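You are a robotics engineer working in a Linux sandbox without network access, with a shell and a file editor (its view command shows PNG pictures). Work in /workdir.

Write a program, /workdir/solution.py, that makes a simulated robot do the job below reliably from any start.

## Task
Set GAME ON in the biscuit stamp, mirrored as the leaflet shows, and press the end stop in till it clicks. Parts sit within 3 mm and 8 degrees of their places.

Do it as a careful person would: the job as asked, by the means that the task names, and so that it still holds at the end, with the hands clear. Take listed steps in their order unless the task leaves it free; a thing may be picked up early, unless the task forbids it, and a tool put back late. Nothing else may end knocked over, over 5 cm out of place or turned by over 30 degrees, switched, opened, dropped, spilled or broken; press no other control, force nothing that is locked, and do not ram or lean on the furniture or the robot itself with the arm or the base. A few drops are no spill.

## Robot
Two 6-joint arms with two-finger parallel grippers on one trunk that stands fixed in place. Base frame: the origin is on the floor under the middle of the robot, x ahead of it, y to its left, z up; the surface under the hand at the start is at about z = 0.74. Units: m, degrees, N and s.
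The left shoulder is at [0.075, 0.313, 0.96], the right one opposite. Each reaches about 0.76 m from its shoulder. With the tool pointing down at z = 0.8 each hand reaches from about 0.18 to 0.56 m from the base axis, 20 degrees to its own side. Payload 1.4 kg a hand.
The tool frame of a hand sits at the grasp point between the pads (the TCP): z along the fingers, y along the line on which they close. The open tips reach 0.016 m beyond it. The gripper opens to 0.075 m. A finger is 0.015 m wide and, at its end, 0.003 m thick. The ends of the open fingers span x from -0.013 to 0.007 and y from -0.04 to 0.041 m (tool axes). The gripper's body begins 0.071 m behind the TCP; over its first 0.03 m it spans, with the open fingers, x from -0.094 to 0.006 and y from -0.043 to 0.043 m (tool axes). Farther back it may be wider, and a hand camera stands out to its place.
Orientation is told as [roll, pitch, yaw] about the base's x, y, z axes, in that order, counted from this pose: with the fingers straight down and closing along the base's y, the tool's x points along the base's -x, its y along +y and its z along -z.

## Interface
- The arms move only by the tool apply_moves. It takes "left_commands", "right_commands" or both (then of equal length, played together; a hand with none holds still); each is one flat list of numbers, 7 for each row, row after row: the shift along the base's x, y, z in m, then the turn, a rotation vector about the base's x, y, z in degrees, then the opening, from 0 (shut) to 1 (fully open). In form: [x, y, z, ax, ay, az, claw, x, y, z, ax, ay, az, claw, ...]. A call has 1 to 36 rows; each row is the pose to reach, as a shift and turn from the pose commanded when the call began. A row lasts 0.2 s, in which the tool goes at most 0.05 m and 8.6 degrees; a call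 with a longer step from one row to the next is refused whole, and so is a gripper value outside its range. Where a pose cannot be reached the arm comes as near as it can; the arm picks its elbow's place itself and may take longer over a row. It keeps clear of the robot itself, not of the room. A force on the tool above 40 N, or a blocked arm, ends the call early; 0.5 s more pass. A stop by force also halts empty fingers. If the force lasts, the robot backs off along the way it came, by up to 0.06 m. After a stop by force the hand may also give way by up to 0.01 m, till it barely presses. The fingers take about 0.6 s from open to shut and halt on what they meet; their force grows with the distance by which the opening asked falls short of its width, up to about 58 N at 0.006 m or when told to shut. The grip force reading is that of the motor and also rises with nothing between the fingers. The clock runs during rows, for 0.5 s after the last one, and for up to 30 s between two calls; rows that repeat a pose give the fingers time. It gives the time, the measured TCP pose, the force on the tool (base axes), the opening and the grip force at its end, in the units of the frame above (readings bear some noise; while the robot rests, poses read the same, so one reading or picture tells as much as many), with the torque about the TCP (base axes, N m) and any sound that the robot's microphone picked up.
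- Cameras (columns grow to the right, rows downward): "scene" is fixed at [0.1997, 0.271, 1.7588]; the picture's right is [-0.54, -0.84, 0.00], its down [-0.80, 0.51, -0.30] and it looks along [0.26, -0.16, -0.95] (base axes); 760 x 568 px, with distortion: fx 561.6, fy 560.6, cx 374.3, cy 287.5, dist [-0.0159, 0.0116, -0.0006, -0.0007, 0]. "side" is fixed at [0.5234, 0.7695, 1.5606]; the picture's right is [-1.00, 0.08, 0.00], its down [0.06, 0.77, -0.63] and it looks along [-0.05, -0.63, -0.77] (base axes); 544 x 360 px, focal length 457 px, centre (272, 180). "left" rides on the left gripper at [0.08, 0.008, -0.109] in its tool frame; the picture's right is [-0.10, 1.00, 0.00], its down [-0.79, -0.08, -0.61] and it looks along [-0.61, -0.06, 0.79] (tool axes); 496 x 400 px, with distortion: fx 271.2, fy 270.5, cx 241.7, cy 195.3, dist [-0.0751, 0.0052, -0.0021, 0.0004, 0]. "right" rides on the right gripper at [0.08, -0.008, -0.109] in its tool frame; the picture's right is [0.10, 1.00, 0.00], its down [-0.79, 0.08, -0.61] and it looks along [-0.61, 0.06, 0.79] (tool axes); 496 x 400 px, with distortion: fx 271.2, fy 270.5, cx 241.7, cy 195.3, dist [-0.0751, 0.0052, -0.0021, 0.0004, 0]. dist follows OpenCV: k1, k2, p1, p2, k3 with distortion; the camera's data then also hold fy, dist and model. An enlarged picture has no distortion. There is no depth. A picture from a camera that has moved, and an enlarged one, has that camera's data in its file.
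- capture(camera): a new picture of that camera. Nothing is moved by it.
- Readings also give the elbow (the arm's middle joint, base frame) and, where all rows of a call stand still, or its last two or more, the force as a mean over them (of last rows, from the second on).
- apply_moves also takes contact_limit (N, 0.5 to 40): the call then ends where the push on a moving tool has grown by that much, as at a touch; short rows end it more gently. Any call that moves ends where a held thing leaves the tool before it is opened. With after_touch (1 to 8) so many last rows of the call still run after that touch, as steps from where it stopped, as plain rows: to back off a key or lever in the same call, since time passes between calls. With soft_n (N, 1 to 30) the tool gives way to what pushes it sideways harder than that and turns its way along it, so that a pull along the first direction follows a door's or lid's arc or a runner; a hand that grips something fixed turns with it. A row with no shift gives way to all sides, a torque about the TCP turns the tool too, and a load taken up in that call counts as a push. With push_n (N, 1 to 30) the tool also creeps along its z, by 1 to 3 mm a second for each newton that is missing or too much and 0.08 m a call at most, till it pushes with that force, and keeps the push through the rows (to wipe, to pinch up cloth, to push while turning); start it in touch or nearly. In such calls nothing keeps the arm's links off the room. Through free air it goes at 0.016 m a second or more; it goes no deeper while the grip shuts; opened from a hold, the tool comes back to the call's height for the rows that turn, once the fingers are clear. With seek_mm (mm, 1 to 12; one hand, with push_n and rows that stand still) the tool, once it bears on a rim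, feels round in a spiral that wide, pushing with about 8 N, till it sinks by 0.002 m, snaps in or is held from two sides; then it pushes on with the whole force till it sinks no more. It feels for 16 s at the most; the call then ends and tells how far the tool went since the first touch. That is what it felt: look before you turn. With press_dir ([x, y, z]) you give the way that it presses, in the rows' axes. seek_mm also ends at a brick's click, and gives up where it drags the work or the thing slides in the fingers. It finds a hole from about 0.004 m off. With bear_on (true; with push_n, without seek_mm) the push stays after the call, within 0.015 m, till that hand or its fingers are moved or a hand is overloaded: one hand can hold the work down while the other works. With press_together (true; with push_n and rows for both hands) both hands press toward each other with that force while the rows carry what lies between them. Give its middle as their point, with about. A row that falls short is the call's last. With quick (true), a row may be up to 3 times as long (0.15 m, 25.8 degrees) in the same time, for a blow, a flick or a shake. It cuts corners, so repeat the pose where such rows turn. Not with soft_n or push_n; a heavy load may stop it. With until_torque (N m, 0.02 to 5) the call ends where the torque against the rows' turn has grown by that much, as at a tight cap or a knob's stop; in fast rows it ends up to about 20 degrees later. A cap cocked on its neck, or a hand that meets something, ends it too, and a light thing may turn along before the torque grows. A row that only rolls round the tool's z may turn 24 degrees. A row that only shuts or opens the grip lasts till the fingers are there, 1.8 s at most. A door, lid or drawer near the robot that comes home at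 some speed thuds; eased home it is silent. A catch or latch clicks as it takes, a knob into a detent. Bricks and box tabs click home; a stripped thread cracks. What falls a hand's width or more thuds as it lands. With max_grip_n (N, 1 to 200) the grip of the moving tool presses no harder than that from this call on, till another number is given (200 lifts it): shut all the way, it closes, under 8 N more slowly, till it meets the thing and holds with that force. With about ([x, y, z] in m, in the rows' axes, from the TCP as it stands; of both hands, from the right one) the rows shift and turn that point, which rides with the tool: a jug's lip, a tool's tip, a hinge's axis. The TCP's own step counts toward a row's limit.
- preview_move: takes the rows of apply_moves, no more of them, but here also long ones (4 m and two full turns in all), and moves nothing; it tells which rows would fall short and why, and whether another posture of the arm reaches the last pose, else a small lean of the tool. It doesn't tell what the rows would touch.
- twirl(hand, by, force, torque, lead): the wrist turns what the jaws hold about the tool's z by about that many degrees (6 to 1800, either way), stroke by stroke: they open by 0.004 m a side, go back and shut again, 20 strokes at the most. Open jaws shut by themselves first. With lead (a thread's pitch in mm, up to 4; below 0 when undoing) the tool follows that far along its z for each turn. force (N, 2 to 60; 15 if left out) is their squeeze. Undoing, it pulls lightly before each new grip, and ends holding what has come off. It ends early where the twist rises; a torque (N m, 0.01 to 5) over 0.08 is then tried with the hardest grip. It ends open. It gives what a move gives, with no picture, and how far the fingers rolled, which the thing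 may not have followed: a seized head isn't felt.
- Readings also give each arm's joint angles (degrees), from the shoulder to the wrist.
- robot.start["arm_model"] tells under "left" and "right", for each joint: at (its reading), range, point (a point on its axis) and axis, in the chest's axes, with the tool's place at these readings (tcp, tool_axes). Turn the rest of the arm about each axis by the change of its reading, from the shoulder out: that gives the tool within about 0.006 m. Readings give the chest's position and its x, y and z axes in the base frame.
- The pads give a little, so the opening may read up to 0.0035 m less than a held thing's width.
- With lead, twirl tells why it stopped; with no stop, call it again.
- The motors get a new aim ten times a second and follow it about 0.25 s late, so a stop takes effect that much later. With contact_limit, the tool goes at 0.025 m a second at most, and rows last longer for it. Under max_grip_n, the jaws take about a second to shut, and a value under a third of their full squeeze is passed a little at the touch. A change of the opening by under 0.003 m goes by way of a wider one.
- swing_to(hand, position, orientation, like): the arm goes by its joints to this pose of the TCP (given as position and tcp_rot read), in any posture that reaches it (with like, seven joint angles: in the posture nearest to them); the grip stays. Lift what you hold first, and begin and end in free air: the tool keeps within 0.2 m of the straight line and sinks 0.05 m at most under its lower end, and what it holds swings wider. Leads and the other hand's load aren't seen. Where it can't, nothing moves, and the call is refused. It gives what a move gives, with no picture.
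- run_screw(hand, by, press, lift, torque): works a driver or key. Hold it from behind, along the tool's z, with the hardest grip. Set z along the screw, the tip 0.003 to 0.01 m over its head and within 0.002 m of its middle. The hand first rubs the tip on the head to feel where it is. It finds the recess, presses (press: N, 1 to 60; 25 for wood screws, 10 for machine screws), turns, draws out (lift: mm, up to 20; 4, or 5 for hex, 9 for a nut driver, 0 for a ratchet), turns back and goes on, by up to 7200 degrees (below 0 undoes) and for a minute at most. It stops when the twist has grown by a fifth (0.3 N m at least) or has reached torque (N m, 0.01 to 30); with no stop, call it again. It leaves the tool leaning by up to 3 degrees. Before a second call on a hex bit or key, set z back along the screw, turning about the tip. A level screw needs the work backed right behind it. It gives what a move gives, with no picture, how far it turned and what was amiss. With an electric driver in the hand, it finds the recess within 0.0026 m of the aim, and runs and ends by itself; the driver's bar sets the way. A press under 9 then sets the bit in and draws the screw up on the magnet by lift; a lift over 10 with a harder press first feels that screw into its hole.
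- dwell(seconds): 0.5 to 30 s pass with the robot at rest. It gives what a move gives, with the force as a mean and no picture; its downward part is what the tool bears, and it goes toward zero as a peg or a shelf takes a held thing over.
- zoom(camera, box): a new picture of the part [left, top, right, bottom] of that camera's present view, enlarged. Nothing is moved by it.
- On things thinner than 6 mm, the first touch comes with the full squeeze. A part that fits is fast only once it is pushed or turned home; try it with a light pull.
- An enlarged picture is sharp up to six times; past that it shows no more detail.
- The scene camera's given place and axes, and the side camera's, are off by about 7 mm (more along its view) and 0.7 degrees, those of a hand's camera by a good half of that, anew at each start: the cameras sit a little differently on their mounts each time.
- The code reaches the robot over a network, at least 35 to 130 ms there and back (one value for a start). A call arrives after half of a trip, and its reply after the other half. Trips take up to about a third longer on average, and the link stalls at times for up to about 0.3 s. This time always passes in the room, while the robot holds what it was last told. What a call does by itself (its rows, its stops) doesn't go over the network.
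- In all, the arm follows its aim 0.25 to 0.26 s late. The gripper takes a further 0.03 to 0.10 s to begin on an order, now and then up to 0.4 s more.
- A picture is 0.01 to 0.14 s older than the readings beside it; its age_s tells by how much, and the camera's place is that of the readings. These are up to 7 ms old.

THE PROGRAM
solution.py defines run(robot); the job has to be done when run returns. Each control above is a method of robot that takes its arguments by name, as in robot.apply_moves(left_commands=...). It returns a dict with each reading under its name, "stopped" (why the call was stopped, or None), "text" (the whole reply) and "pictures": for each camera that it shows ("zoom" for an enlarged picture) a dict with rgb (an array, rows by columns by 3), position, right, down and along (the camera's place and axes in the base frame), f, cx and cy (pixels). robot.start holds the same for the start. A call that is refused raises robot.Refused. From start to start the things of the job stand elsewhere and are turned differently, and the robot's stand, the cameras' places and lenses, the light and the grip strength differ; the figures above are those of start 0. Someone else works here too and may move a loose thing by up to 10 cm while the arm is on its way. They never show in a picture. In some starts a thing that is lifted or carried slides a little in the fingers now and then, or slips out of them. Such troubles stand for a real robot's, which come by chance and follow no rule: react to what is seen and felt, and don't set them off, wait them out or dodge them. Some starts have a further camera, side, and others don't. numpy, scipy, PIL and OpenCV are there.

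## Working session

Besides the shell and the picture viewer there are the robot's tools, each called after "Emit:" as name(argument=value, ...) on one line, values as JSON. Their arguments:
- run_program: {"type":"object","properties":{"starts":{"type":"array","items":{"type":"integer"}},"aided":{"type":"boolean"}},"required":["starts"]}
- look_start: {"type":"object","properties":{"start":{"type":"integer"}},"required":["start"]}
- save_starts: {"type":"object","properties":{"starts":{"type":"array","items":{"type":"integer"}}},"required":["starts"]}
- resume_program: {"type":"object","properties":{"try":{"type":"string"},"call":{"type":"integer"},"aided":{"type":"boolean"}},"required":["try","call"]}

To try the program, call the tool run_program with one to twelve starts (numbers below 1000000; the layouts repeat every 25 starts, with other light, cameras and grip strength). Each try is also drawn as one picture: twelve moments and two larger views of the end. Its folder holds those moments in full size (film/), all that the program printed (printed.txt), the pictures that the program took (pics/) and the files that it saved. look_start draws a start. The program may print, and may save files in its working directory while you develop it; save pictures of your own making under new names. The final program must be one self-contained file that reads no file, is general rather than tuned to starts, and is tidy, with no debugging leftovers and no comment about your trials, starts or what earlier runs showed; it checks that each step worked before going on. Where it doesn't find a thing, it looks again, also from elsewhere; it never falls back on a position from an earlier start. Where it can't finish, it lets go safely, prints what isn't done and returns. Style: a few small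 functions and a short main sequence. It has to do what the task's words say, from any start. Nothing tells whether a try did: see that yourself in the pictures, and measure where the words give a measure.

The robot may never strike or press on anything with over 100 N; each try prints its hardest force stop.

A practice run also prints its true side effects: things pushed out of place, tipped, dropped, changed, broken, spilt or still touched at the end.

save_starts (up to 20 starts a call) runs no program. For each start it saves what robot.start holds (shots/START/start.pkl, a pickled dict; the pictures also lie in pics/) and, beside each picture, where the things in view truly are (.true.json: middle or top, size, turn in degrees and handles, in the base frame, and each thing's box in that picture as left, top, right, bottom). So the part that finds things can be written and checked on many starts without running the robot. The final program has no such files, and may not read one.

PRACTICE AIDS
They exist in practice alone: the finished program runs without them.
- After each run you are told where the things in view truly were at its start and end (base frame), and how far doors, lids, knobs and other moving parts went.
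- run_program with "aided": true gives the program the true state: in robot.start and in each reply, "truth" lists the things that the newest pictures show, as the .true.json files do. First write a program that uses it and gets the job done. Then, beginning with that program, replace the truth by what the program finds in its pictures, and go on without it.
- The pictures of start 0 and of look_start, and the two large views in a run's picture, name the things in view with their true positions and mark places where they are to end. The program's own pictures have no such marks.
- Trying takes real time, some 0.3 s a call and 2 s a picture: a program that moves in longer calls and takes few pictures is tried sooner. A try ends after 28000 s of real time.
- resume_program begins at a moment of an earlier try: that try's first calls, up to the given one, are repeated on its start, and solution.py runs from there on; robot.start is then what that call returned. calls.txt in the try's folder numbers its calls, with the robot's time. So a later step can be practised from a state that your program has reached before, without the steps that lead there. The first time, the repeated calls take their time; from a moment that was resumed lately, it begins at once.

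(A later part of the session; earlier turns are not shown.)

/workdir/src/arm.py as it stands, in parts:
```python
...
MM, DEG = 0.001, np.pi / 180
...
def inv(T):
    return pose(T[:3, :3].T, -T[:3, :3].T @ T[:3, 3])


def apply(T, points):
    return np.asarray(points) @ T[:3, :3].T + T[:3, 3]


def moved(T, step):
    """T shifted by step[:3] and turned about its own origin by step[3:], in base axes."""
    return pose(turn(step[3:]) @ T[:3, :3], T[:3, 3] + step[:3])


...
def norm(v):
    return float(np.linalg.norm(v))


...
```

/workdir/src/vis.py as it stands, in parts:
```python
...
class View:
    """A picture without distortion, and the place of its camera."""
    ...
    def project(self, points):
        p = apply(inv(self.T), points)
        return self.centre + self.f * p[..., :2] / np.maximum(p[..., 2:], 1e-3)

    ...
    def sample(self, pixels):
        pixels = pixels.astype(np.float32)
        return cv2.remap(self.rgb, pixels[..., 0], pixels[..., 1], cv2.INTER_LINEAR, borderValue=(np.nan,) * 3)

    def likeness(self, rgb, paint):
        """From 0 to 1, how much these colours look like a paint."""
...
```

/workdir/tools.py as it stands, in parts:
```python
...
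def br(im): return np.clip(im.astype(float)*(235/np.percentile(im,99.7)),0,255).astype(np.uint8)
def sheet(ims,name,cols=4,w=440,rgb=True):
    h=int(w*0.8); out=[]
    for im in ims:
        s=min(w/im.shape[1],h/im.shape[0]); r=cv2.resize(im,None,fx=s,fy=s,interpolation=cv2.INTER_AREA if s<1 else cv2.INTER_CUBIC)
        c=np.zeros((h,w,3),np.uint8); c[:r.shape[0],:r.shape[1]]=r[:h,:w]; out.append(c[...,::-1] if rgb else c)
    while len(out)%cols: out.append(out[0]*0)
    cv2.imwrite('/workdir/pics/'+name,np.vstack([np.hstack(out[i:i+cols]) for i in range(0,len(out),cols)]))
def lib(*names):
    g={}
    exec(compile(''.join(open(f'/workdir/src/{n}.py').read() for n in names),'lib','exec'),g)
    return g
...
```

```bash
cd /workdir && cat src/vis.py && cat solution.py | tail -60 && nproc && free -g
```

```text
# ---------------------------------------------------------------- shapes (in mm)

class Part:
    """A convex piece of one paint."""

    def __init__(self, corners, paint):
        hull = ConvexHull(np.array(corners, float) * MM)
        self.corners, self.paint = hull.points[hull.vertices], paint
        self.planes = np.unique(hull.equations.round(7), axis=0)
        self.edges = [hull.points[np.delete(facet, k)] for i, facet in enumerate(hull.simplices)
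                      for k, other in enumerate(hull.neighbors[i])
                      if other > i and hull.equations[i, :3] @ hull.equations[other, :3] < 0.99]

    def hit(self, origin, rays):
        """Distances along the rays to this piece (inf at a miss) and the normals there."""
        slope = rays @ self.planes[:, :3].T
        reach = -(self.planes[:, :3] @ origin + self.planes[:, 3]) / np.where(slope == 0, 1e-12, slope)
        entry = np.where(slope < 0, reach, -np.inf)
        near, far = entry.max(1), np.where(slope >= 0, reach, np.inf).min(1)
        return np.where((near <= far) & (near > 0), near, np.inf), self.planes[entry.argmax(1), :3]


def box(xs, ys, zs, paint, bevel=0.0):
    corners = np.array(list(itertools.product(xs, ys, zs)), float)
    inward = np.sign(corners.mean(0) - corners) * bevel
    return Part(np.vstack([corners + inward * (1 - axis) for axis in (X, Y, Z)]), paint)


def prism(outline, span, axis, paint):
    return Part([np.insert(np.array(corner, float), axis, end) for corner in outline for end in span], paint)


D = dict(fx=10.0, fz=2.6, fc=1.2, by=11.0, bz=18.0, bb=0.5, px=3.0, py=2.71, lz=21.0, bx=10.0, fy=15.0,
         sx=12.0, sy=15.0, sfz=7.0, sbx=12.0, sby=8.9, sb=1.0, sz=18.0,
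         L=89.0, l=84.0, W=20.65, w=15.7, lip=11.55, bay=57.8, z0=14.0, z1=17.0, z2=24.4, z3=32.0, ch=1.8, lz0=21.5,
         t0=2.0, t1=6.0, tx=-4.0, tx1=-25.0, t2=2.0, t3=2.0)

GLYPHS = {"N": "10001 11001 11001 10101 10011 10011 10001", "O": "01110 10001 10001 10001 10001 10001 01110",
          "E": "11111 10000 10000 11110 10000 10000 11111", "M": "10001 11011 10101 10101 10001 10001 10001",
          "A": "01110 10001 10001 11111 10001 10001 10001", "G": "01110 10001 10000 10111 10001 10001 01111"}


def tile_shape(name):
    d = D
    if name == "stop":
        return [box((-d['sx'], d['sx']), (-d['sy'], d['sy']), (0, d['sfz']), name, d['sb']),
                box((-d['sbx'], d['sbx']), (-d['sby'], d['sby']), (d['sfz'] - 2, d['sz']), name, d['sb'])]
    foot = [(a * x, b * y) for a in (-1, 1) for b in (-1, 1) for x, y in ((d['fx'], d['fy'] - d['fc']), (d['fx'] - d['fc'], d['fy']))]
    parts = [prism(foot, (0, d['fz']), 2, name), box((-d['bx'], d['bx']), (-d['by'], d['by']), (d['fz'], d['bz']), name, d['bb'])]
    for row, dots in enumerate(GLYPHS.get(name, "").split()):
        for run in re.finditer("1+", dots):
            parts.append(box((2.5 - np.array(run.span())) * d['px'], (np.array([3.5, 2.5]) - row) * d['py'], (d['bz'], d['lz']), "letter"))
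    return parts


def stamp_shape():
    d = D
    L, l, W, w, lip, bay, z0, z1, z2, z3, ch = (d[k] for k in "L l W w lip bay z0 z1 z2 z3 ch".split())
    parts = [box((-100, 100), (-26, 26), (0, z0), "wood", 1.5), box((-L, L), (-W, W), (z0, z1), "white"),
             prism([(l, z1), (L, z1), (L, z2), (l + ch, z2), (l, z2 - ch)], (-W, W), 1, "white")]
    for s in (-1, 1):
        parts += [box((-l, bay), (s * w, s * W), (z1, z2), "white"),
                  prism([(s * w, z1), (s * W, z1), (s * W, z2), (s * (w + ch), z2), (s * w, z2 - ch)], (bay, l), 0, "white"),
                  prism([(-l, s * w), (bay, s * w), (bay, s * (lip + 1.5)), (bay - 4, s * lip), (-l, s * lip)], (d['lz0'], z2), 2, "white")]
    return parts + [box((-L, -l), (-W, W), (z1, z3), "white")]


def finger_shape(gap):
    d = D
    corners = np.array([(6, 0, 16), (6, d['t0'], 16), (d['tx'], 0, 16), (d['tx'], d['t2'], 16),
                        (6, 0, -4), (6, d['t1'], -4), (d['tx1'], 0, -4), (d['tx1'], d['t3'], -4)])
    return [Part((corners + gap / MM / 2 * Y) * (1, s, 1), "finger") for s in (-1, 1)]


# ---------------------------------------------------------------- pictures

HUES = {"N": (0.32, -0.55), "O": (-0.5, -0.45), "E": (-0.7, 0.85), "M": (0.75, -0.25), "A": (0.72, 1.2),
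        "G": (1.1, 0.3), "stop": (0.22, 1.45), "teal": (-0.9, 0.05), "wood": (0.48, 0.5),
        "table": (0.18, 0.39), "white": (0.0, 0.06)}


def hue(rgb):
    logs = np.log(np.maximum(rgb, 0) + 6)
    return logs[..., :2] - logs[..., 1:]


def ramp(value, low, high):
    return np.clip((value - low) / (high - low), 0, 1)


class View:
    """A picture without distortion, and the place of its camera."""

    def __init__(self, picture, T=None):
        self.rgb, self.f, self.centre = picture["rgb"], picture["f"], np.array([picture["cx"], picture["cy"]]) - 0.5
        self.T = pose(np.array([picture[k] for k in ("right", "down", "along")]).T, picture["position"]) if T is None else T
        if "dist" in picture:
            lens = lambda fy: np.array([[self.f, 0, self.centre[0]], [0, fy, self.centre[1]], [0, 0, 1]])
            self.rgb = cv2.undistort(self.rgb, lens(picture["fy"]), np.array(picture["dist"], float), None, lens(self.f))
        self.rgb = cv2.GaussianBlur(self.rgb.astype(np.float32), (0, 0), 0.6)
        sample = self.rgb[::4, ::4].reshape(-1, 3)
        table = sample[np.linalg.norm(hue(sample) - HUES["table"], axis=1) < 0.16]
        plenty = len(table) > 0.1 * len(sample)
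        self.cast = np.median(hue(table), axis=0) - HUES["table"] if plenty else np.zeros(2)
        self.light = np.percentile(sample.mean(1), 60) * 0.85 if not plenty else np.median(table.mean(1))

    def project(self, points):
        p = apply(inv(self.T), points)
        return self.centre + self.f * p[..., :2] / np.maximum(p[..., 2:], 1e-3)

    def rays(self, pixels):
        flat = (np.asarray(pixels) - self.centre) / self.f
        return np.concatenate([flat, np.ones_like(flat[..., :1])], -1) @ self.T[:3, :3].T

    def on_level(self, points, height):
        """Where these points seem to lie on a level plane."""
        eye = self.T[:3, 3]
        return eye + (points - eye) * (height - eye[2]) / (points[..., 2:] - eye[2])

    def sample(self, pixels):
        pixels = pixels.astype(np.float32)
        return cv2.remap(self.rgb, pixels[..., 0], pixels[..., 1], cv2.INTER_LINEAR, borderValue=(np.nan,) * 3)

    def likeness(self, rgb, paint):
        """From 0 to 1, how much these colours look like a paint."""
        shade, tint = rgb.mean(-1) / self.light, hue(rgb) - self.cast
        if paint in ("blank", "finger"):
            return np.nan_to_num(ramp(shade, 0.68, 0.48) * ramp(np.linalg.norm(tint - (0.05, 0.1), axis=-1), 0.5, 0.35))
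        paint = "white" if paint == "letter" else paint
        away = {name: np.linalg.norm(tint - value, axis=-1) for name, value in HUES.items()}
        lead = away.pop(paint) - np.min(list(away.values()), axis=0)
        bright = ramp(shade, 0.45, 0.7) if paint == "white" else 1
        return np.nan_to_num(ramp(lead, 0.08, -0.08) * bright)


# ---------------------------------------------------------------- fitting shapes to pictures

def search(view, parts, T, radius, yaws, grain):
    """The best match of a shape near T, by its painted areas as seen on a level plane."""
    corners = np.vstack([part.corners for part in parts])
    size, level = np.linalg.norm(corners[:, :2], axis=1).max(), T[2, 3] + 0.7 * corners[:, 2].max()
    slant = norm((view.T[:3, 3] - T[:3, 3])[:2]) / (view.T[2, 3] - level)
    half, slack = int((size + 0.006 + 0.016 * min(slant, 3)) / grain), int(radius / grain)
    steps = np.arange(-half - slack, half + slack + 1) * grain
    grid = np.stack([*np.meshgrid(T[0, 3] + steps, T[1, 3] + steps), np.full((len(steps),) * 2, level)], -1)
    rgb = view.sample(view.project(grid))
    paints = list(dict.fromkeys(part.paint for part in parts))
    masks = [view.likeness(rgb, paint).astype(np.float32) for paint in paints]
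    shown = np.isfinite(rgb[..., 0]).astype(np.float32)

    def mean_over(mask, area):
        total = lambda image: cv2.matchTemplate(image, area.astype(np.float32), cv2.TM_CCORR)
        return total(mask) / np.maximum(area.sum() if shown.all() else total(shown), 0.4 * area.sum() + 1)

    best = (-np.inf, T)
    for yaw in yaws:
        turned = moved(T, np.r_[0, 0, 0, yaw * Z])
        drawn = np.zeros((2 * half + 1,) * 2, np.uint8)
        for part in parts:
            flat = (view.on_level(apply(turned, part.corners), level) - T[:3, 3])[:, :2] / grain + half
            cv2.fillConvexPoly(drawn, cv2.convexHull((flat * 16).astype(np.int32)), paints.index(part.paint) + 1, shift=4)
        ring = cv2.distanceTransform((drawn == 0).astype(np.uint8), cv2.DIST_L2, 3) * grain < 0.002 + 0.08 * size
        score = 0
        for k, mask in enumerate(masks):
            inside = drawn == k + 1
            outside = (drawn > 0 if paints[k] == "letter" else ring) & ~inside
            score = score + (mean_over(mask, inside) - mean_over(mask, outside)) / len(masks)
        _, top, _, at = cv2.minMaxLoc(score)
        if top > best[0]:
            best = (top, moved(turned, np.r_[(np.array(at) - slack) * grain, 0, 0, 0, 0]))
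    return best


def visible_edges(view, parts, T, others):
    """Points on the shape's visible edges, the directions across them, and the paints on both sides."""
    spacing = max(0.7 * MM, 0.025 * np.abs(np.vstack([part.corners for part in parts])).max())
    points, along = [], []
    for a, b in (edge for part in parts if part.paint != "wood" for edge in part.edges):
        count = int(norm(b - a) / (spacing if norm(b - a) > 0.05 else 0.8 * MM))
        points += [a + (b - a) * (i + 0.5) / count for i in range(count)]
        along += [(b - a) / norm(b - a)] * count
    points, along = np.array(points), np.array(along)
    pixels = view.project(apply(T, points))
    across = (view.project(apply(T, points + along * MM)) - pixels)[:, ::-1] * (1, -1)
    across /= np.linalg.norm(across, axis=1)[:, None] + 1e-9
    depth = apply(inv(view.T) @ T, points)[:, 2]
    pieces = [(part, T) for part in parts] + [(part, at) for shape, at in others for part in shape]
    sides = []
    for sign in (-1, 0, 1):
        rays = view.rays(pixels + sign * across * (0.03 * MM * view.f / depth)[:, None])
        hits = [part.hit(apply(inv(at), view.T[:3, 3]), rays @ at[:3, :3]) for part, at in pieces]
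        ranges, every = np.array([hit[0] for hit in hits]), np.arange(len(points))
        first = ranges.argmin(0)
        paint = np.array([part.paint if k < len(parts) else "other" for k, (part, _) in enumerate(pieces)])[first]
        sides.append((np.minimum(ranges[first, every], 9), np.where(ranges.min(0) < 9, paint, "none"),
                      np.array([hit[1] for hit in hits])[first, every, 2]))
    (range_a, paint_a, up_a), (nearest, _, _), (range_b, paint_b, up_b) = sides
    inside = np.all((pixels > 3) & (pixels < np.array(view.rgb.shape[1::-1]) - 4), axis=1) & (depth > 0.02)
    seen = inside & (nearest > depth - 0.02 * MM) & (paint_a != "other") & (paint_b != "other")
    main = next(part.paint for part in parts if part.paint != "wood")
    a, b = paint_a == main, paint_b == main
    inner = a & b & (main == "white") & ((np.abs(up_a - up_b) > 0.5) | (np.abs(range_a - range_b) > 2 * MM))
    top_a = np.where(np.abs(range_a - range_b) > 2 * MM, range_a < range_b, up_a > up_b)
    inner &= np.where(top_a, up_a, up_b) > 0.99
    keep, flip = seen & ((a != b) | inner), np.where(inner, ~top_a, b)
    return points[keep], np.where(flip[:, None], -across, across)[keep], inner[keep], main


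def edge_offsets(view, pixels, across, inner, paint, reach):
    """How far across each point the picture's edge lies, in pixels, and how clear it is."""
    steps = np.arange(-reach - 3, reach + 4)
    sideways = across[:, ::-1] * (1, -1)
    lines = pixels[:, None] + steps[:, None] * across[:, None]
    rgb = sum(view.sample(lines + k * sideways[:, None]) for k in (-1, 0, 1)) / 3
    like = view.likeness(rgb, paint)
    change = np.nan_to_num(rgb[:, 2:-4] - rgb[:, 4:-2]) / view.light
    gate = np.clip(like[:, :-6] - like[:, 6:], 0, 1)
    gate = np.where(inner[:, None], like[:, :-6] * (change.sum(2) > 0), gate)
    strength = np.linalg.norm(change, axis=2)
    peak = np.zeros_like(gate, bool)
    peak[:, 1:-1] = (strength[:, 1:-1] >= strength[:, :-2]) & (strength[:, 1:-1] > strength[:, 2:])
    score = peak * gate * np.minimum(strength, 0.5) * np.exp(-0.7 * (steps[3:-3] / reach) ** 2)
    k, every = np.clip(score.argmax(1), 1, 2 * reach - 1), np.arange(len(pixels))
    left, middle, right = (strength[every, k + i] for i in (-1, 0, 1))
    fraction = np.clip(0.5 * (right - left) / np.maximum(2 * middle - left - right, 1e-6), -0.5, 0.5)
    return k - reach + fraction, ramp(score[every, k], 0.04, 0.15)


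def fit(view, parts, T, doubt, others=(), reaches=(3, 2, 1.2, 0.8, 0.6, 0.6), prior=None):
    """Refines a pose by the shape's edges; doubt is its spread beforehand. Gives pose, share of edges met, spread."""
    prior, share = T if prior is None else prior, 0.0
    known = information = np.diag(1 / np.square(doubt)) if np.ndim(doubt) == 1 else np.linalg.inv(doubt)
    for reach in reaches:
        points, across, inner, paint = visible_edges(view, parts, T, others)
        if len(points) < 12:
            return T, 0.0, np.linalg.inv(known)
        scale = view.f / np.median(apply(inv(view.T) @ T, points)[:, 2]) * MM
        begin = view.project(apply(T, points))
        offset, clear = edge_offsets(view, begin, across, inner, paint, max(3, int(round(reach * scale))))
        measure = lambda at: np.sum((view.project(apply(at, points)) - begin) * across, axis=1)
        J = np.stack([measure(moved(T, step * 1e-5)) / 1e-5 for step in np.eye(6)], 1)
        floor = max(0.4, 0.12 * scale)
        for width in np.geomspace(max(reach * scale, 2 * floor), max(0.25 * reach * scale, floor), 6):
            miss = offset - measure(T)
            weight = clear / (1 + (miss / width) ** 2) ** 2 / (4 * floor) ** 2
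            information = known + J.T @ (J * weight[:, None])
            T = moved(T, np.linalg.solve(information, J.T @ (weight * miss) + known @ difference(prior, T)))
        miss = offset - measure(T)
        share = np.mean((np.abs(miss) < 3 * floor)[~inner] * (clear[~inner] > 0.2)) if (~inner).any() else 0.0
    fit.last = (points, across, begin + across * offset[:, None], clear, miss, scale)
    return T, share, np.linalg.inv(information)


def edge_offsets(view, pixels, across, inner, paint, reach):
    """How far across each point the picture's edge lies, in pixels, and how clear it is."""
    steps = np.arange(-reach - 3, reach + 4)
    sideways = across[:, ::-1] * (1, -1)
    lines = pixels[:, None] + steps[:, None] * across[:, None]
    rgb = sum(view.sample(lines + k * sideways[:, None]) for k in (-1, 0, 1)) / 3
    like = view.likeness(rgb, paint)
    change = np.nan_to_num(rgb[:, 2:-4] - rgb[:, 4:-2]) / view.light
    gate = np.clip(like[:, :-6] - like[:, 6:], 0, 1)
    gate = np.where(inner[:, None], like[:, :-6] * (change.sum(2) > 0), gate)
    strength = np.linalg.norm(change, axis=2)
    peak = np.zeros_like(gate, bool)
    peak[:, 1:-1] = (strength[:, 1:-1] >= strength[:, :-2]) & (strength[:, 1:-1] > strength[:, 2:])
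    score = peak * gate * np.minimum(strength, 0.5) * np.exp(-0.7 * (steps[3:-3] / reach) ** 2)
    k, every = np.clip(score.argmax(1), 1, 2 * reach - 1), np.arange(len(pixels))
    left, middle, right = (strength[every, k + i] for i in (-1, 0, 1))
    fraction = np.clip(0.5 * (right - left) / np.maximum(2 * middle - left - right, 1e-6), -0.5, 0.5)
    return k - reach + fraction, ramp(score[every, k], 0.04, 0.15)


def fit(view, parts, T, doubt, others=(), reaches=(3, 2, 1.2, 0.8, 0.6, 0.6), prior=None):
    """Refines a pose by the shape's edges; doubt is its spread beforehand. Gives pose, share of edges met, spread."""
    prior, share = T if prior is None else prior, 0.0
    known = information = np.diag(1 / np.square(doubt)) if np.ndim(doubt) == 1 else np.linalg.inv(doubt)
    for reach in reaches:
        points, across, inner, paint = visible_edges(view, parts, T, others)
        if len(points) < 12:
            return T, 0.0, np.linalg.inv(known)
        scale = view.f / np.median(apply(inv(view.T) @ T, points)[:, 2]) * MM
        begin = view.project(apply(T, points))
        offset, clear = edge_offsets(view, begin, across, inner, paint, max(3, int(round(reach * scale))))
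        measure = lambda at: np.sum((view.project(apply(at, points)) - begin) * across, axis=1)
        J = np.stack([measure(moved(T, step * 1e-5)) / 1e-5 for step in np.eye(6)], 1)
        floor = max(0.4, 0.12 * scale)
        for width in np.geomspace(max(reach * scale, 2 * floor), max(0.25 * reach * scale, floor), 6):
            miss = offset - measure(T)
            weight = clear / (1 + (miss / width) ** 2) ** 2 / (4 * floor) ** 2
            information = known + J.T @ (J * weight[:, None])
            T = moved(T, np.linalg.solve(information, J.T @ (weight * miss) + known @ difference(prior, T)))
        miss = offset - measure(T)
        share = np.mean((np.abs(miss) < 3 * floor)[~inner] * (clear[~inner] > 0.2)) if (~inner).any() else 0.0
    fit.last = (points, across, begin + across * offset[:, None], clear, miss, scale)
    return T, share, np.linalg.inv(information)

import pickle
def tool(p,yaw,tilt): return pose(turn(yaw*DEG*Z)@turn(-tilt*DEG*Y)@DOWN,p)
def run(robot):
    log=[]
    for h in ('left','right'):
        a=Arm(robot,h); p=[0.32,0.2*a.side,0.87]
        a.read(robot.swing_to(hand=a.hand,position=p,orientation=[0,0,0])); a.aim=a.inverse(tool(p,0,0)); a.send([a.aim]*2)
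        for o,b in ((1,[140,125,360,302]),(0.35,[185,125,305,222]),(0,[195,130,295,211])):
            a.send([a.aim]*4,o)
            log.append(dict(hand=h,T=a.T.copy(),gap=a.gap,pic=robot.zoom(camera=h,box=b)['pictures']['zoom']))
        q=np.array([25*a.side,-28,48,-20,0,0])*DEG; q[5]=90*DEG*a.side
        print(a.forward(q)[:3,3]); a.follow([q],opening=1); print(a.T[:3,3],a.reply['stopped'])
    log.append(robot.capture(camera='scene')['pictures']['scene'])
    pickle.dump(log,open('log.pkl','wb'))
2
               total        used        free      shared  buff/cache   available
Mem:               3           0           3           0           0           3
Swap:              0           0           0
```

View /workdir/start0/pics/000_scene.png

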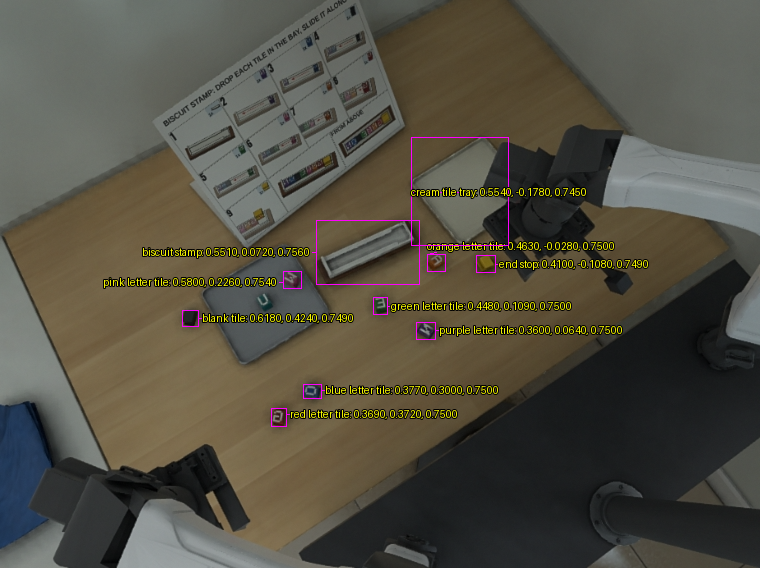

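```bash
cd /workdir && cat runs/007_start1/printed.txt; ls runs runs/007_start1; cat > /tmp/a.py <<'E'
import sys; sys.path.insert(0,'/workdir')
from tools import *
ims=[]
for s in (1,4,7):
    L=pickle.load(open(f'/workdir/runs/007_start{s}/log.pkl','rb'))
    for e in L[:3]: ims.append(br(e['pic']['rgb'])); print(e['hand'],e['gap'],e['pic']['rgb'].shape,e['pic']['f'])
sheet(ims,'f.png',cols=3,w=520)
E
python3 /tmp/a.py; python3 -c "
import json;d=json.load(open('/workdir/shots/0/pics/000_scene.true.json'));print(json.dumps(d)[:2500])"
```

```text
[0.21160383 0.32225573 0.92538479]
[0.2107 0.3235 0.9272] None
[ 0.21160383 -0.32225573  0.92538479]
[ 0.2107 -0.3242  0.9269] None
runs:
002_start0
003_start11
003_start2
003_start3
004_start0
005_start1
006_start2
007_start1
007_start10
007_start11
007_start4
007_start7
007_start9

runs/007_start1:
calls.txt
film
film.png
log.pkl
pics
printed.txt
solution.py
left 0.075 (394, 496, 3) 587.6
left 0.0263 (394, 496, 3) 1092.1
left 0.0 (394, 496, 3) 1311.0
left 0.0751 (394, 496, 3) 587.6
left 0.0269 (394, 496, 3) 1092.1
left 0.0 (394, 496, 3) 1311.0
left 0.0751 (394, 496, 3) 587.6
left 0.0259 (394, 496, 3) 1092.1
left 0.0001 (394, 496, 3) 1311.0
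{"time_s": 0.0, "things": [{"name": "biscuit stamp", "centre": [0.551, 0.072, 0.756], "size": [0.2, 0.052, 0.032], "yaw": -96.0, "tilt": 0, "foot_top_z": [0.74, 0.772], "box": [316, 220, 419, 284]}, {"name": "purple letter tile", "centre": [0.36, 0.064, 0.75], "size": [0.02, 0.03, 0.021], "yaw": -64.0, "tilt": 0, "foot_top_z": [0.74, 0.761], "box": [416, 322, 435, 339]}, {"name": "blue letter tile", "centre": [0.377, 0.3, 0.75], "size": [0.02, 0.03, 0.021], "yaw": -41.0, "tilt": 0, "foot_top_z": [0.74, 0.761], "box": [303, 384, 321, 398]}, {"name": "blank tile", "centre": [0.618, 0.424, 0.749], "size": [0.02, 0.03, 0.018], "yaw": 49.0, "tilt": 0, "foot_top_z": [0.74, 0.758], "box": [182, 310, 198, 326]}, {"name": "green letter tile", "centre": [0.448, 0.109, 0.75], "size": [0.02, 0.03, 0.021], "yaw": -111.0, "tilt": 0, "foot_top_z": [0.74, 0.761], "box": [373, 297, 387, 314]}, {"name": "pink letter tile", "centre": [0.58, 0.226, 0.754], "size": [0.02, 0.03, 0.021], "yaw": 119.0, "tilt": 0, "foot_top_z": [0.744, 0.765], "box": [283, 271, 301, 288]}, {"name": "orange letter tile", "centre": [0.463, -0.028, 0.75], "size": [0.02, 0.03, 0.021], "yaw": -179.0, "tilt": 0, "foot_top_z": [0.74, 0.761], "box": [427, 254, 445, 271]}, {"name": "red letter tile", "centre": [0.369, 0.372, 0.75], "size": [0.02, 0.03, 0.021], "yaw": -130.0, "tilt": 0, "foot_top_z": [0.74, 0.761], "box": [271, 408, 286, 426]}, {"name": "end stop", "centre": [0.41, -0.108, 0.749], "size": [0.024, 0.03, 0.018], "yaw": 172.0, "tilt": 0, "foot_top_z": [0.74, 0.758], "box": [476, 255, 495, 272]}, {"name": "brown letter tile", "centre": [0.521, -0.23, 0.754], "size": [0.02, 0.03, 0.021], "yaw": -96.0, "tilt": 0, "foot_top_z": [0.744, 0.765]}, {"name": "cream tile tray", "centre": [0.554, -0.178, 0.745], "size":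 [0.19, 0.17, 0.01], "yaw": -88.0, "tilt": 0, "foot_top_z": [0.74, 0.75], "box": [411, 137, 508, 245]}]}
```

View /workdir/pics/f.png

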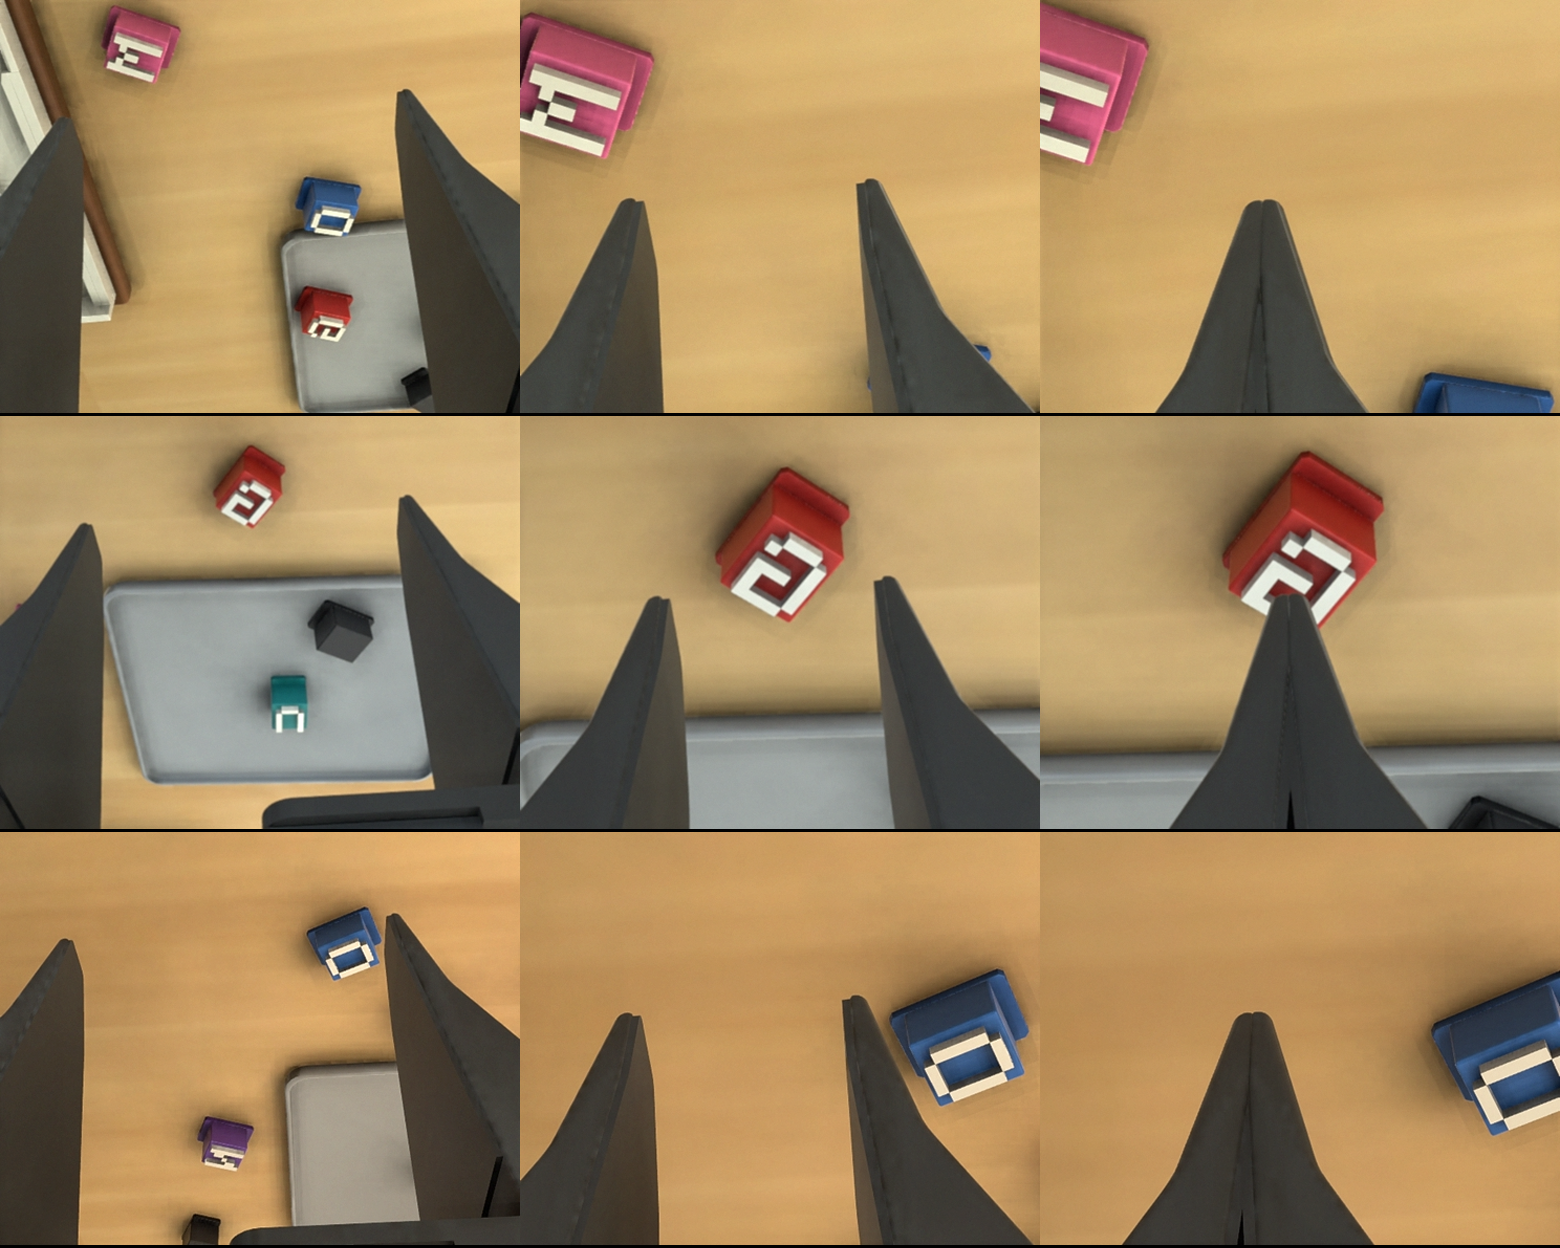

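```bash
cd /workdir && cat > f1.py <<'E'
from tools import *
from scipy.optimize import least_squares
g=lib('arm','vis'); globals().update({k:g[k] for k in 'MM DEG X Y Z pose inv apply moved View turn'.split()})
data=[]
for s in (1,4,7,9,10,11):
    L=pickle.load(open(f'runs/007_start{s}/log.pkl','rb'))
    for k,e in enumerate(L[:6]):
        v=View(e['pic']); v.T=inv(e['T'])@v.T
        if k%3==0: print(s,e['hand'],v.T[:3,3]*1000,v.T[:3,2],e['gap'],L[k+1]['gap'])
        if k%3==2: continue
        dark=(v.likeness(v.rgb,'finger')>0.5).astype(np.uint8)
        table=(np.linalg.norm(g['hue'](v.rgb)-v.cast-g['HUES']['table'],axis=-1)<0.15)&(v.rgb.mean(-1)>0.75*v.light)
        lum=v.rgb[...,0]
        n,lab,st,_=cv2.connectedComponentsWithStats(dark)
        for sd in (-1,1):
            p=v.project(np.array([-5,sd*(e['gap']*500+2),-5])*MM).astype(int)
            p2=v.project(np.array([6,sd*(e['gap']*500+2),-5])*MM).astype(int); p=(p+p2)//2
            l=lab[p[1],p[0]]
            if l==0: print('miss');continue
            c=max(cv2.findContours((lab==l).astype(np.uint8),cv2.RETR_EXTERNAL,cv2.CHAIN_APPROX_NONE)[0],key=len)[:,0].astype(float)
            tip=v.project(np.array([6,sd*(e['gap']*500+1),16])*MM)
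            sc=v.f/145
            c=c[np.linalg.norm(c-tip,axis=1)<24*sc]
            gx,gy=cv2.Sobel(lum,cv2.CV_32F,1,0),cv2.Sobel(lum,cv2.CV_32F,0,1)
            out=[]
            for u,w in c[::2]:
                d=np.array([gx[int(w),int(u)],gy[int(w),int(u)]]); d/=np.linalg.norm(d)+1e-9
                q=(np.array([u,w])+6*d).round().astype(int)
                if not(0<=q[0]<496 and 0<=q[1]<394 and table[q[1],q[0]]): continue
                t=np.arange(-4,4.01,.25); pr=v.sample((np.array([u,w])+t[:,None]*d)[None])[0][:,0]
                if not np.isfinite(pr).all(): continue
                h=(pr[0]+pr[-1])/2; i=np.argmax(pr>h)
                out.append(np.array([u,w])+d*(t[i-1]+.25*(h-pr[i-1])/(pr[i]-pr[i-1]+1e-9)))
            if len(out)>20: data.append(dict(key=(s,e['hand']),T=v.T,f=v.f,c=v.centre,gap=e['gap'],sd=sd,pts=np.array(out),k=k%3))
pickle.dump(data,open('fing.pkl','wb')); print(len(data))
E
python3 f1.py; cat > f2.py <<'E'
from tools import *
from scipy.optimize import least_squares
g=lib('arm','vis'); globals().update({k:g[k] for k in 'MM DEG X Y Z pose inv apply moved View turn'.split()})
data=pickle.load(open('fing.pkl','rb')); keys=sorted({d['key'] for d in data})
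def corners(p):
    x0,z0,t0,zb,tb,x1,t1,xt,x2,g0=p
    return np.array([(x0,0,z0),(x0,t0*.7,z0),(x0,tb,zb),(xt,0,z0),(xt,t0*.7,z0),(x1,0,-4),(x1,t1,-4),(x2,0,-4)])+(0,g0,0)
p0=np.array([6,16,2,14,2.7,6,6,-4,-25,0.]); sp=np.array([1,1,1,2,1,1,2,3,4,.5])
def sdist(d,p,c):
    P=(corners(p)+d['gap']*500*Y)*(1,d['sd'],1)*MM
    P=apply(moved(np.eye(4),c),P); P=apply(inv(d['T']),P); uv=d['c']+d['f']*P[:,:2]/P[:,2:]
    h=g['ConvexHull'](uv); dist=(d['pts']@h.equations[:,:2].T+h.equations[:,2]).max(1)
    rays=np.c_[(d['pts']-d['c'])/d['f'],np.ones(len(dist))]
    lim=min(uv[6,1],uv[5,1])-6
    return dist/(d['f']/145), d['pts'][:,1]<lim
cs=np.array([4e-3]*3+[.4*DEG]*3)
def cam(d,c): # camera error -> equivalent motion of fingers
    M=d['T']@inv(moved(d['T'],c)); return g['difference'](M,np.eye(4))
x=np.r_[p0,np.zeros(6*len(keys))]
masks=[np.ones(len(d['pts']),bool) for d in data]
def res(x):
    r=[(x[:10]-p0)/sp,x[10:]]
    for d,m in zip(data,masks):
        i=keys.index(d['key']); r.append(sdist(d,x[:10],cam(d,x[10+6*i:16+6*i]*cs))[0][m]/0.3)
    return np.concatenate(r)
# start from apex
for i,k in enumerate(keys):
    ds=[d for d in data if d['key']==k]
    def r0(c):
        out=[c]
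        for d in ds:
            P=apply(inv(moved(d['T'],c*cs)),np.array([6,d['sd']*(d['gap']*500+1),16])*MM); out.append((d['c']+d['f']*P[:2]/P[2]-d['pts'][d['pts'][:,1].argmin()])/3)
        return np.concatenate(out)
    x[10+6*i:16+6*i]=least_squares(r0,np.zeros(6),loss='soft_l1').x
for it in range(2):
    masks=[sdist(d,x[:10],cam(d,x[10+6*keys.index(d['key']):][:6]*cs))[1] for d in data]
    x=least_squares(res,x,loss='soft_l1',max_nfev=15).x
    print(x[:10],np.sqrt(np.mean(res(x)[10+6*len(keys):]**2))*.3)
print(x[10:].reshape(-1,6)*cs/([MM]*3+[DEG]*3)); print((x[10:].reshape(-1,6)*cs/([MM]*3+[DEG]*3)).mean(0))
pickle.dump((keys,x,cs),open('fing_fit.pkl','wb'))
im=np.full((700,1400,3),255,np.uint8)
for d in data:
    i=keys.index(d['key']); T=moved(d['T'],x[10+6*i:16+6*i]*cs)
    if d['k']!=0 or d['key'][1]!='left': continue
    dist,m=sdist(d,x[:10],cam(d,x[10+6*i:16+6*i]*cs))
    top=d['pts'][d['pts'][:,1].argmin()]
    for p,e,mm in zip(d['pts'],dist,m):
        u,v=(p-top)*7+(700+d['sd']*300,30); cv2.circle(im,(int(u),int(v)),2,(0,0,0) if not mm else ((0,0,255) if e>.15 else (255,0,0) if e<-.15 else (0,160,0)),-1)
cv2.imwrite('pics/f2.png',im)
E
time python3 f2.py
```

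```text
1 left [  80.44    7.6  -108.57] [-0.61 -0.06  0.79] 0.075 0.0263
1 right [  79.7    -7.9  -109.75] [-0.61  0.06  0.79] 0.075 0.0262
4 left [  79.71    8.17 -108.42] [-0.61 -0.06  0.79] 0.0751 0.0269
4 right [  80.09   -7.51 -109.65] [-0.61  0.06  0.79] 0.0749 0.0267
miss
7 left [  80.13    7.74 -108.41] [-0.61 -0.06  0.79] 0.0751 0.0259
7 right [  79.85   -7.59 -109.88] [-0.61  0.06  0.79] 0.0752 0.0267
9 left [  80.35    7.36 -108.88] [-0.61 -0.06  0.79] 0.0749 0.0263
9 right [  79.88   -7.94 -109.98] [-0.61  0.06  0.79] 0.075 0.0261
10 left [  80.31    8.   -108.64] [-0.61 -0.06  0.79] 0.0754 0.0264
10 right [  80.2    -8.07 -110.06] [-0.61  0.06  0.79] 0.0746 0.0259
miss
11 left [  79.87    7.73 -108.69] [-0.61 -0.06  0.79] 0.0751 0.026
miss
miss
miss
11 right [  79.74   -7.54 -109.65] [-0.61  0.06  0.79] 0.0749 0.0257
miss
miss
40
[  5.93  14.13   4.01  14.     2.7    6.04   5.98  -3.4  -66.91   0.  ] 3.005487924129168
[  5.91  18.36   3.89  14.     2.7    6.12   6.71  -5.26 -26.22   0.02] 3.1836018302483833
[[  0.49   4.5    8.08   0.8   -0.02   0.79]
 [  1.12  -2.89   4.89   0.35  -0.02   0.36]
 [  4.76  -0.87  -1.61  -0.06  -0.17   0.17]
 [-41.32 -21.33  -1.04 -13.66  15.92   6.95]
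 [  1.43   1.92   0.53  -0.04   0.26  -0.77]
 [  1.56  -2.03   3.3   -0.04  -0.02   0.26]
 [  0.45  -1.15   5.59  -0.34  -0.16  -0.41]
 [ -4.36   2.53   6.19   0.61   0.08   0.7 ]
 [  0.5    5.68   0.24   0.37   0.05   0.3 ]
 [  1.2    8.12  13.72   1.24  -1.7    2.12]
 [  4.7   -3.02   1.61   0.11   0.06   0.07]
 [ -5.36   4.19  13.44   0.29   0.04  -0.44]]
[-2.9  -0.36  4.58 -0.87  1.19  0.84]
real	0m34.372s
user	0m36.803s
sys	0m0.288s
```

View /workdir/pics/f2.png

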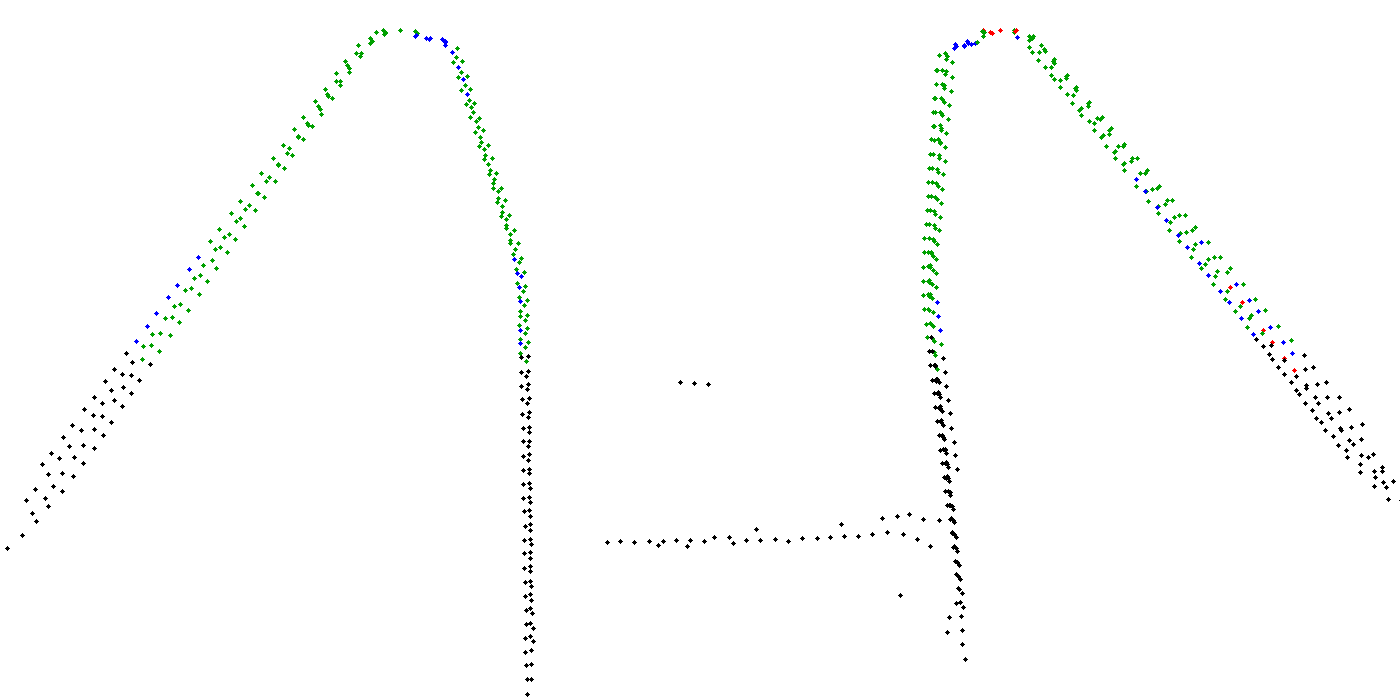

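```bash
cd /workdir && sed -i "s/^data=pickle.load(open('fing.pkl','rb')); /data=pickle.load(open('fing.pkl','rb'))\nfor d in data: d['gap']=(0.075,0.02625)[d['k']]\ndata=[d for d in data if d['key'] not in ((4,'right'),(11,'right'),(10,'right'),(11,'left'))]\n/; s/sp=np.array(\[1,1,1,2,1,1,2,3,4,.5\])/sp=np.array([.05,.03,1,2,1,1,2,3,4,.5])/; s/x=least_squares(res,x,loss='soft_l1',max_nfev=15).x/x=least_squares(res,x,max_nfev=15).x/; s/\[0\]\[m\]\/0.3)/[0][m]\/0.3); r[-1]=np.sign(r[-1])*np.sqrt(np.log1p(r[-1]**2))*.5/; s/(x0,t0\*.7,z0),(x0,tb,zb)/(x0,t0*.7,z0),(x0,tb,zb-.1)/; s/range(2):/range(3):/" f2.py && time python3 f2.py
```

```text
[  6.    16.     3.23  15.51   2.86   6.11   6.3   -4.7  -25.22   0.09] 0.08743065897572107
[  6.    16.     3.23  15.51   2.86   6.09   6.32  -4.69 -25.3    0.09] 0.08894726998297718
[  6.    16.     3.23  15.5    2.86   6.08   6.32  -4.71 -25.28   0.09] 0.088859659311984
[[ 0.7   3.13  5.3   0.4   0.03  0.39]
 [ 1.31 -3.41  2.17  0.19  0.02  0.24]
 [ 4.1  -1.01 -4.   -0.08  0.05  0.12]
 [ 2.28  2.62 -1.86  0.08  0.03 -0.52]
 [ 1.2  -2.07  1.08 -0.04  0.07  0.23]
 [ 0.48 -0.56  2.59 -0.15 -0.02 -0.29]
 [-3.72  0.97  3.04  0.01  0.01  0.47]
 [ 0.45  4.97 -1.55  0.12  0.    0.17]]
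[0.85 0.58 0.85 0.07 0.03 0.1 ]
real	0m27.953s
user	0m30.975s
sys	0m0.204s
```

```bash
cd /workdir && df -h . | tail -1; ls -la runs/007_start1/pics | head -8; cat runs/007_start1/pics/$(ls runs/007_start1/pics | grep json | head -1); echo; head -5 runs/007_start1/calls.txt | cut -c1-200; cat t1.py | head -50; python3 - <<'E'
import json,glob,numpy as np
for s in range(12):
    th={}
    for f in glob.glob(f'/workdir/shots/{s}/pics/*.true.json'):
        for t in json.load(open(f))['things']: th[t['name']]=t
    st=th['biscuit stamp']; c=np.array(st['centre'][:2]); d=np.array([np.cos(np.radians(st['yaw'])),np.sin(np.radians(st['yaw']))])
    r=lambda p:[round(float(np.hypot(p[0]-.06,p[1]-k*.3)),2) for k in (1,-1)]
    print(s,c,st['yaw'],'bay',r(c+.071*d),'end',r(c-.062*d),'tiles',sorted(min(r(t['centre'])) for n,t in th.items() if ('tile' in n or 'stop' in n) and 'tray' not in n and 'teal' not in n and 'brown' not in n))
E
```

```text
/dev/vda        252G  1.7G   80G   2% /
total 2996
drwxr-xr-x 2 agent agent   4096 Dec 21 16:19 .
drwxr-xr-x 4 agent agent   4096 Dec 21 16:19 ..
-rw-r--r-- 1 agent agent    276 Jan  1  1970 000_left.json
-rw-r--r-- 1 agent agent 226645 Jan  1  1970 000_left.png
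-rw-r--r-- 1 agent agent    276 Jan  1  1970 000_right.json
-rw-r--r-- 1 agent agent 219744 Jan  1  1970 000_right.png
-rw-r--r-- 1 agent agent    278 Jan  1  1970 000_scene.json
{"position": [0.1898, 0.4593, 1.0682], "right": [0.0862, 0.9962, -0.005], "down": [0.7972, -0.066, 0.6001], "along": [0.5975, -0.0557, -0.7999], "f": 271.2, "cx": 241.7, "cy": 195.3, "fy": 270.5, "dist": [-0.0751, 0.0052, -0.0021, 0.0004, 0], "model": "radial", "age_s": 0.11}
1 1.4 s swing_to
2 2.3 s apply_moves
3 3.7 s apply_moves
4 3.7 s zoom
5 5.5 s apply_moves
from tools import *
import time
g=lib('arm','vis'); globals().update(g)
ims=[]; obs=[]
for s in (3,11,2):
    for t,c,p in pickle.load(open(f'runs/003_start{s}/zooms.pkl','rb')):
        n=NAMES.get(t['name'])
        if not n: continue
        v=View(p); parts=stamp_shape() if n=='stamp' else tile_shape(n)
        T0=pose(turn(t['yaw']*DEG*Z),[*t['centre'][:2],t['foot_top_z'][0]])
        t0=time.time()
        sc,T=search(v,parts,T0,0.03,np.arange(0,360,5 if n=='stamp' else 10)*DEG,(1.5 if n=='stamp' else 0.5)*MM)
        t1=time.time()
        T,sh,C=fit(v,parts,T,[.01,.01,.003,1*DEG,1*DEG,10*DEG])
        d=difference(T,T0); print(s,c,n,round(sc,2),round(sh,2),d[:3]/MM,d[3:]/DEG,round(t1-t0,2),round(time.time()-t1,2))
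        if sh>.5: obs.append((n,p,T))
        if s!=2 : ims.append(overlay(g,v,[(parts,T,())]))
sheet(ims,'a.png',5,380)
pickle.dump(obs,open('obs1.pkl','wb'))
0 [0.551 0.072] -96.0 bay [0.57, 0.57] end [0.52, 0.66] tiles [0.32, 0.32, 0.38, 0.4, 0.43, 0.49, 0.53, 0.57]
1 [0.408 0.091] -180.0 bay [0.35, 0.48] end [0.46, 0.57] tiles [0.33, 0.37, 0.4, 0.47, 0.49, 0.54, 0.56, 0.61]
2 [0.446 0.098] -2.0 bay [0.5, 0.6] end [0.38, 0.51] tiles [0.29, 0.4, 0.41, 0.48, 0.5, 0.53, 0.55, 0.56]
3 [ 0.496 -0.004] -95.0 bay [0.57, 0.49] end [0.5, 0.57] tiles [0.41, 0.41, 0.43, 0.43, 0.44, 0.44, 0.58, 0.59]
4 [ 0.46  -0.051] -93.0 bay [0.58, 0.43] end [0.5, 0.51] tiles [0.33, 0.37, 0.4, 0.41, 0.43, 0.45, 0.51, 0.57]
5 [ 0.48  -0.058] 177.0 bay [0.5, 0.43] end [0.6, 0.54] tiles [0.28, 0.39, 0.48, 0.52, 0.53, 0.56, 0.6, 0.66]
6 [ 0.491 -0.082] 157.0 bay [0.51, 0.44] end [0.64, 0.53] tiles [0.31, 0.39, 0.4, 0.41, 0.42, 0.52, 0.52, 0.58]
7 [ 0.556 -0.006] -172.0 bay [0.53, 0.51] end [0.63, 0.63] tiles [0.34, 0.36, 0.38, 0.42, 0.48, 0.5, 0.54, 0.58]
8 [0.362 0.077] -24.0 bay [0.45, 0.51] end [0.32, 0.47] tiles [0.33, 0.42, 0.45, 0.46, 0.51, 0.51, 0.54, 0.6]
9 [0.493 0.106] -88.0 bay [0.51, 0.55] end [0.45, 0.64] tiles [0.29, 0.32, 0.45, 0.5, 0.53, 0.58, 0.58, 0.58]
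10 [0.374 0.003] 161.0 bay [0.37, 0.41] end [0.49, 0.47] tiles [0.31, 0.37, 0.37, 0.4, 0.46, 0.47, 0.53, 0.58]
11 [ 0.436 -0.046] -177.0 bay [0.46, 0.39] end [0.56, 0.51] tiles [0.3, 0.31, 0.38, 0.43, 0.45, 0.49, 0.49, 0.59]
```

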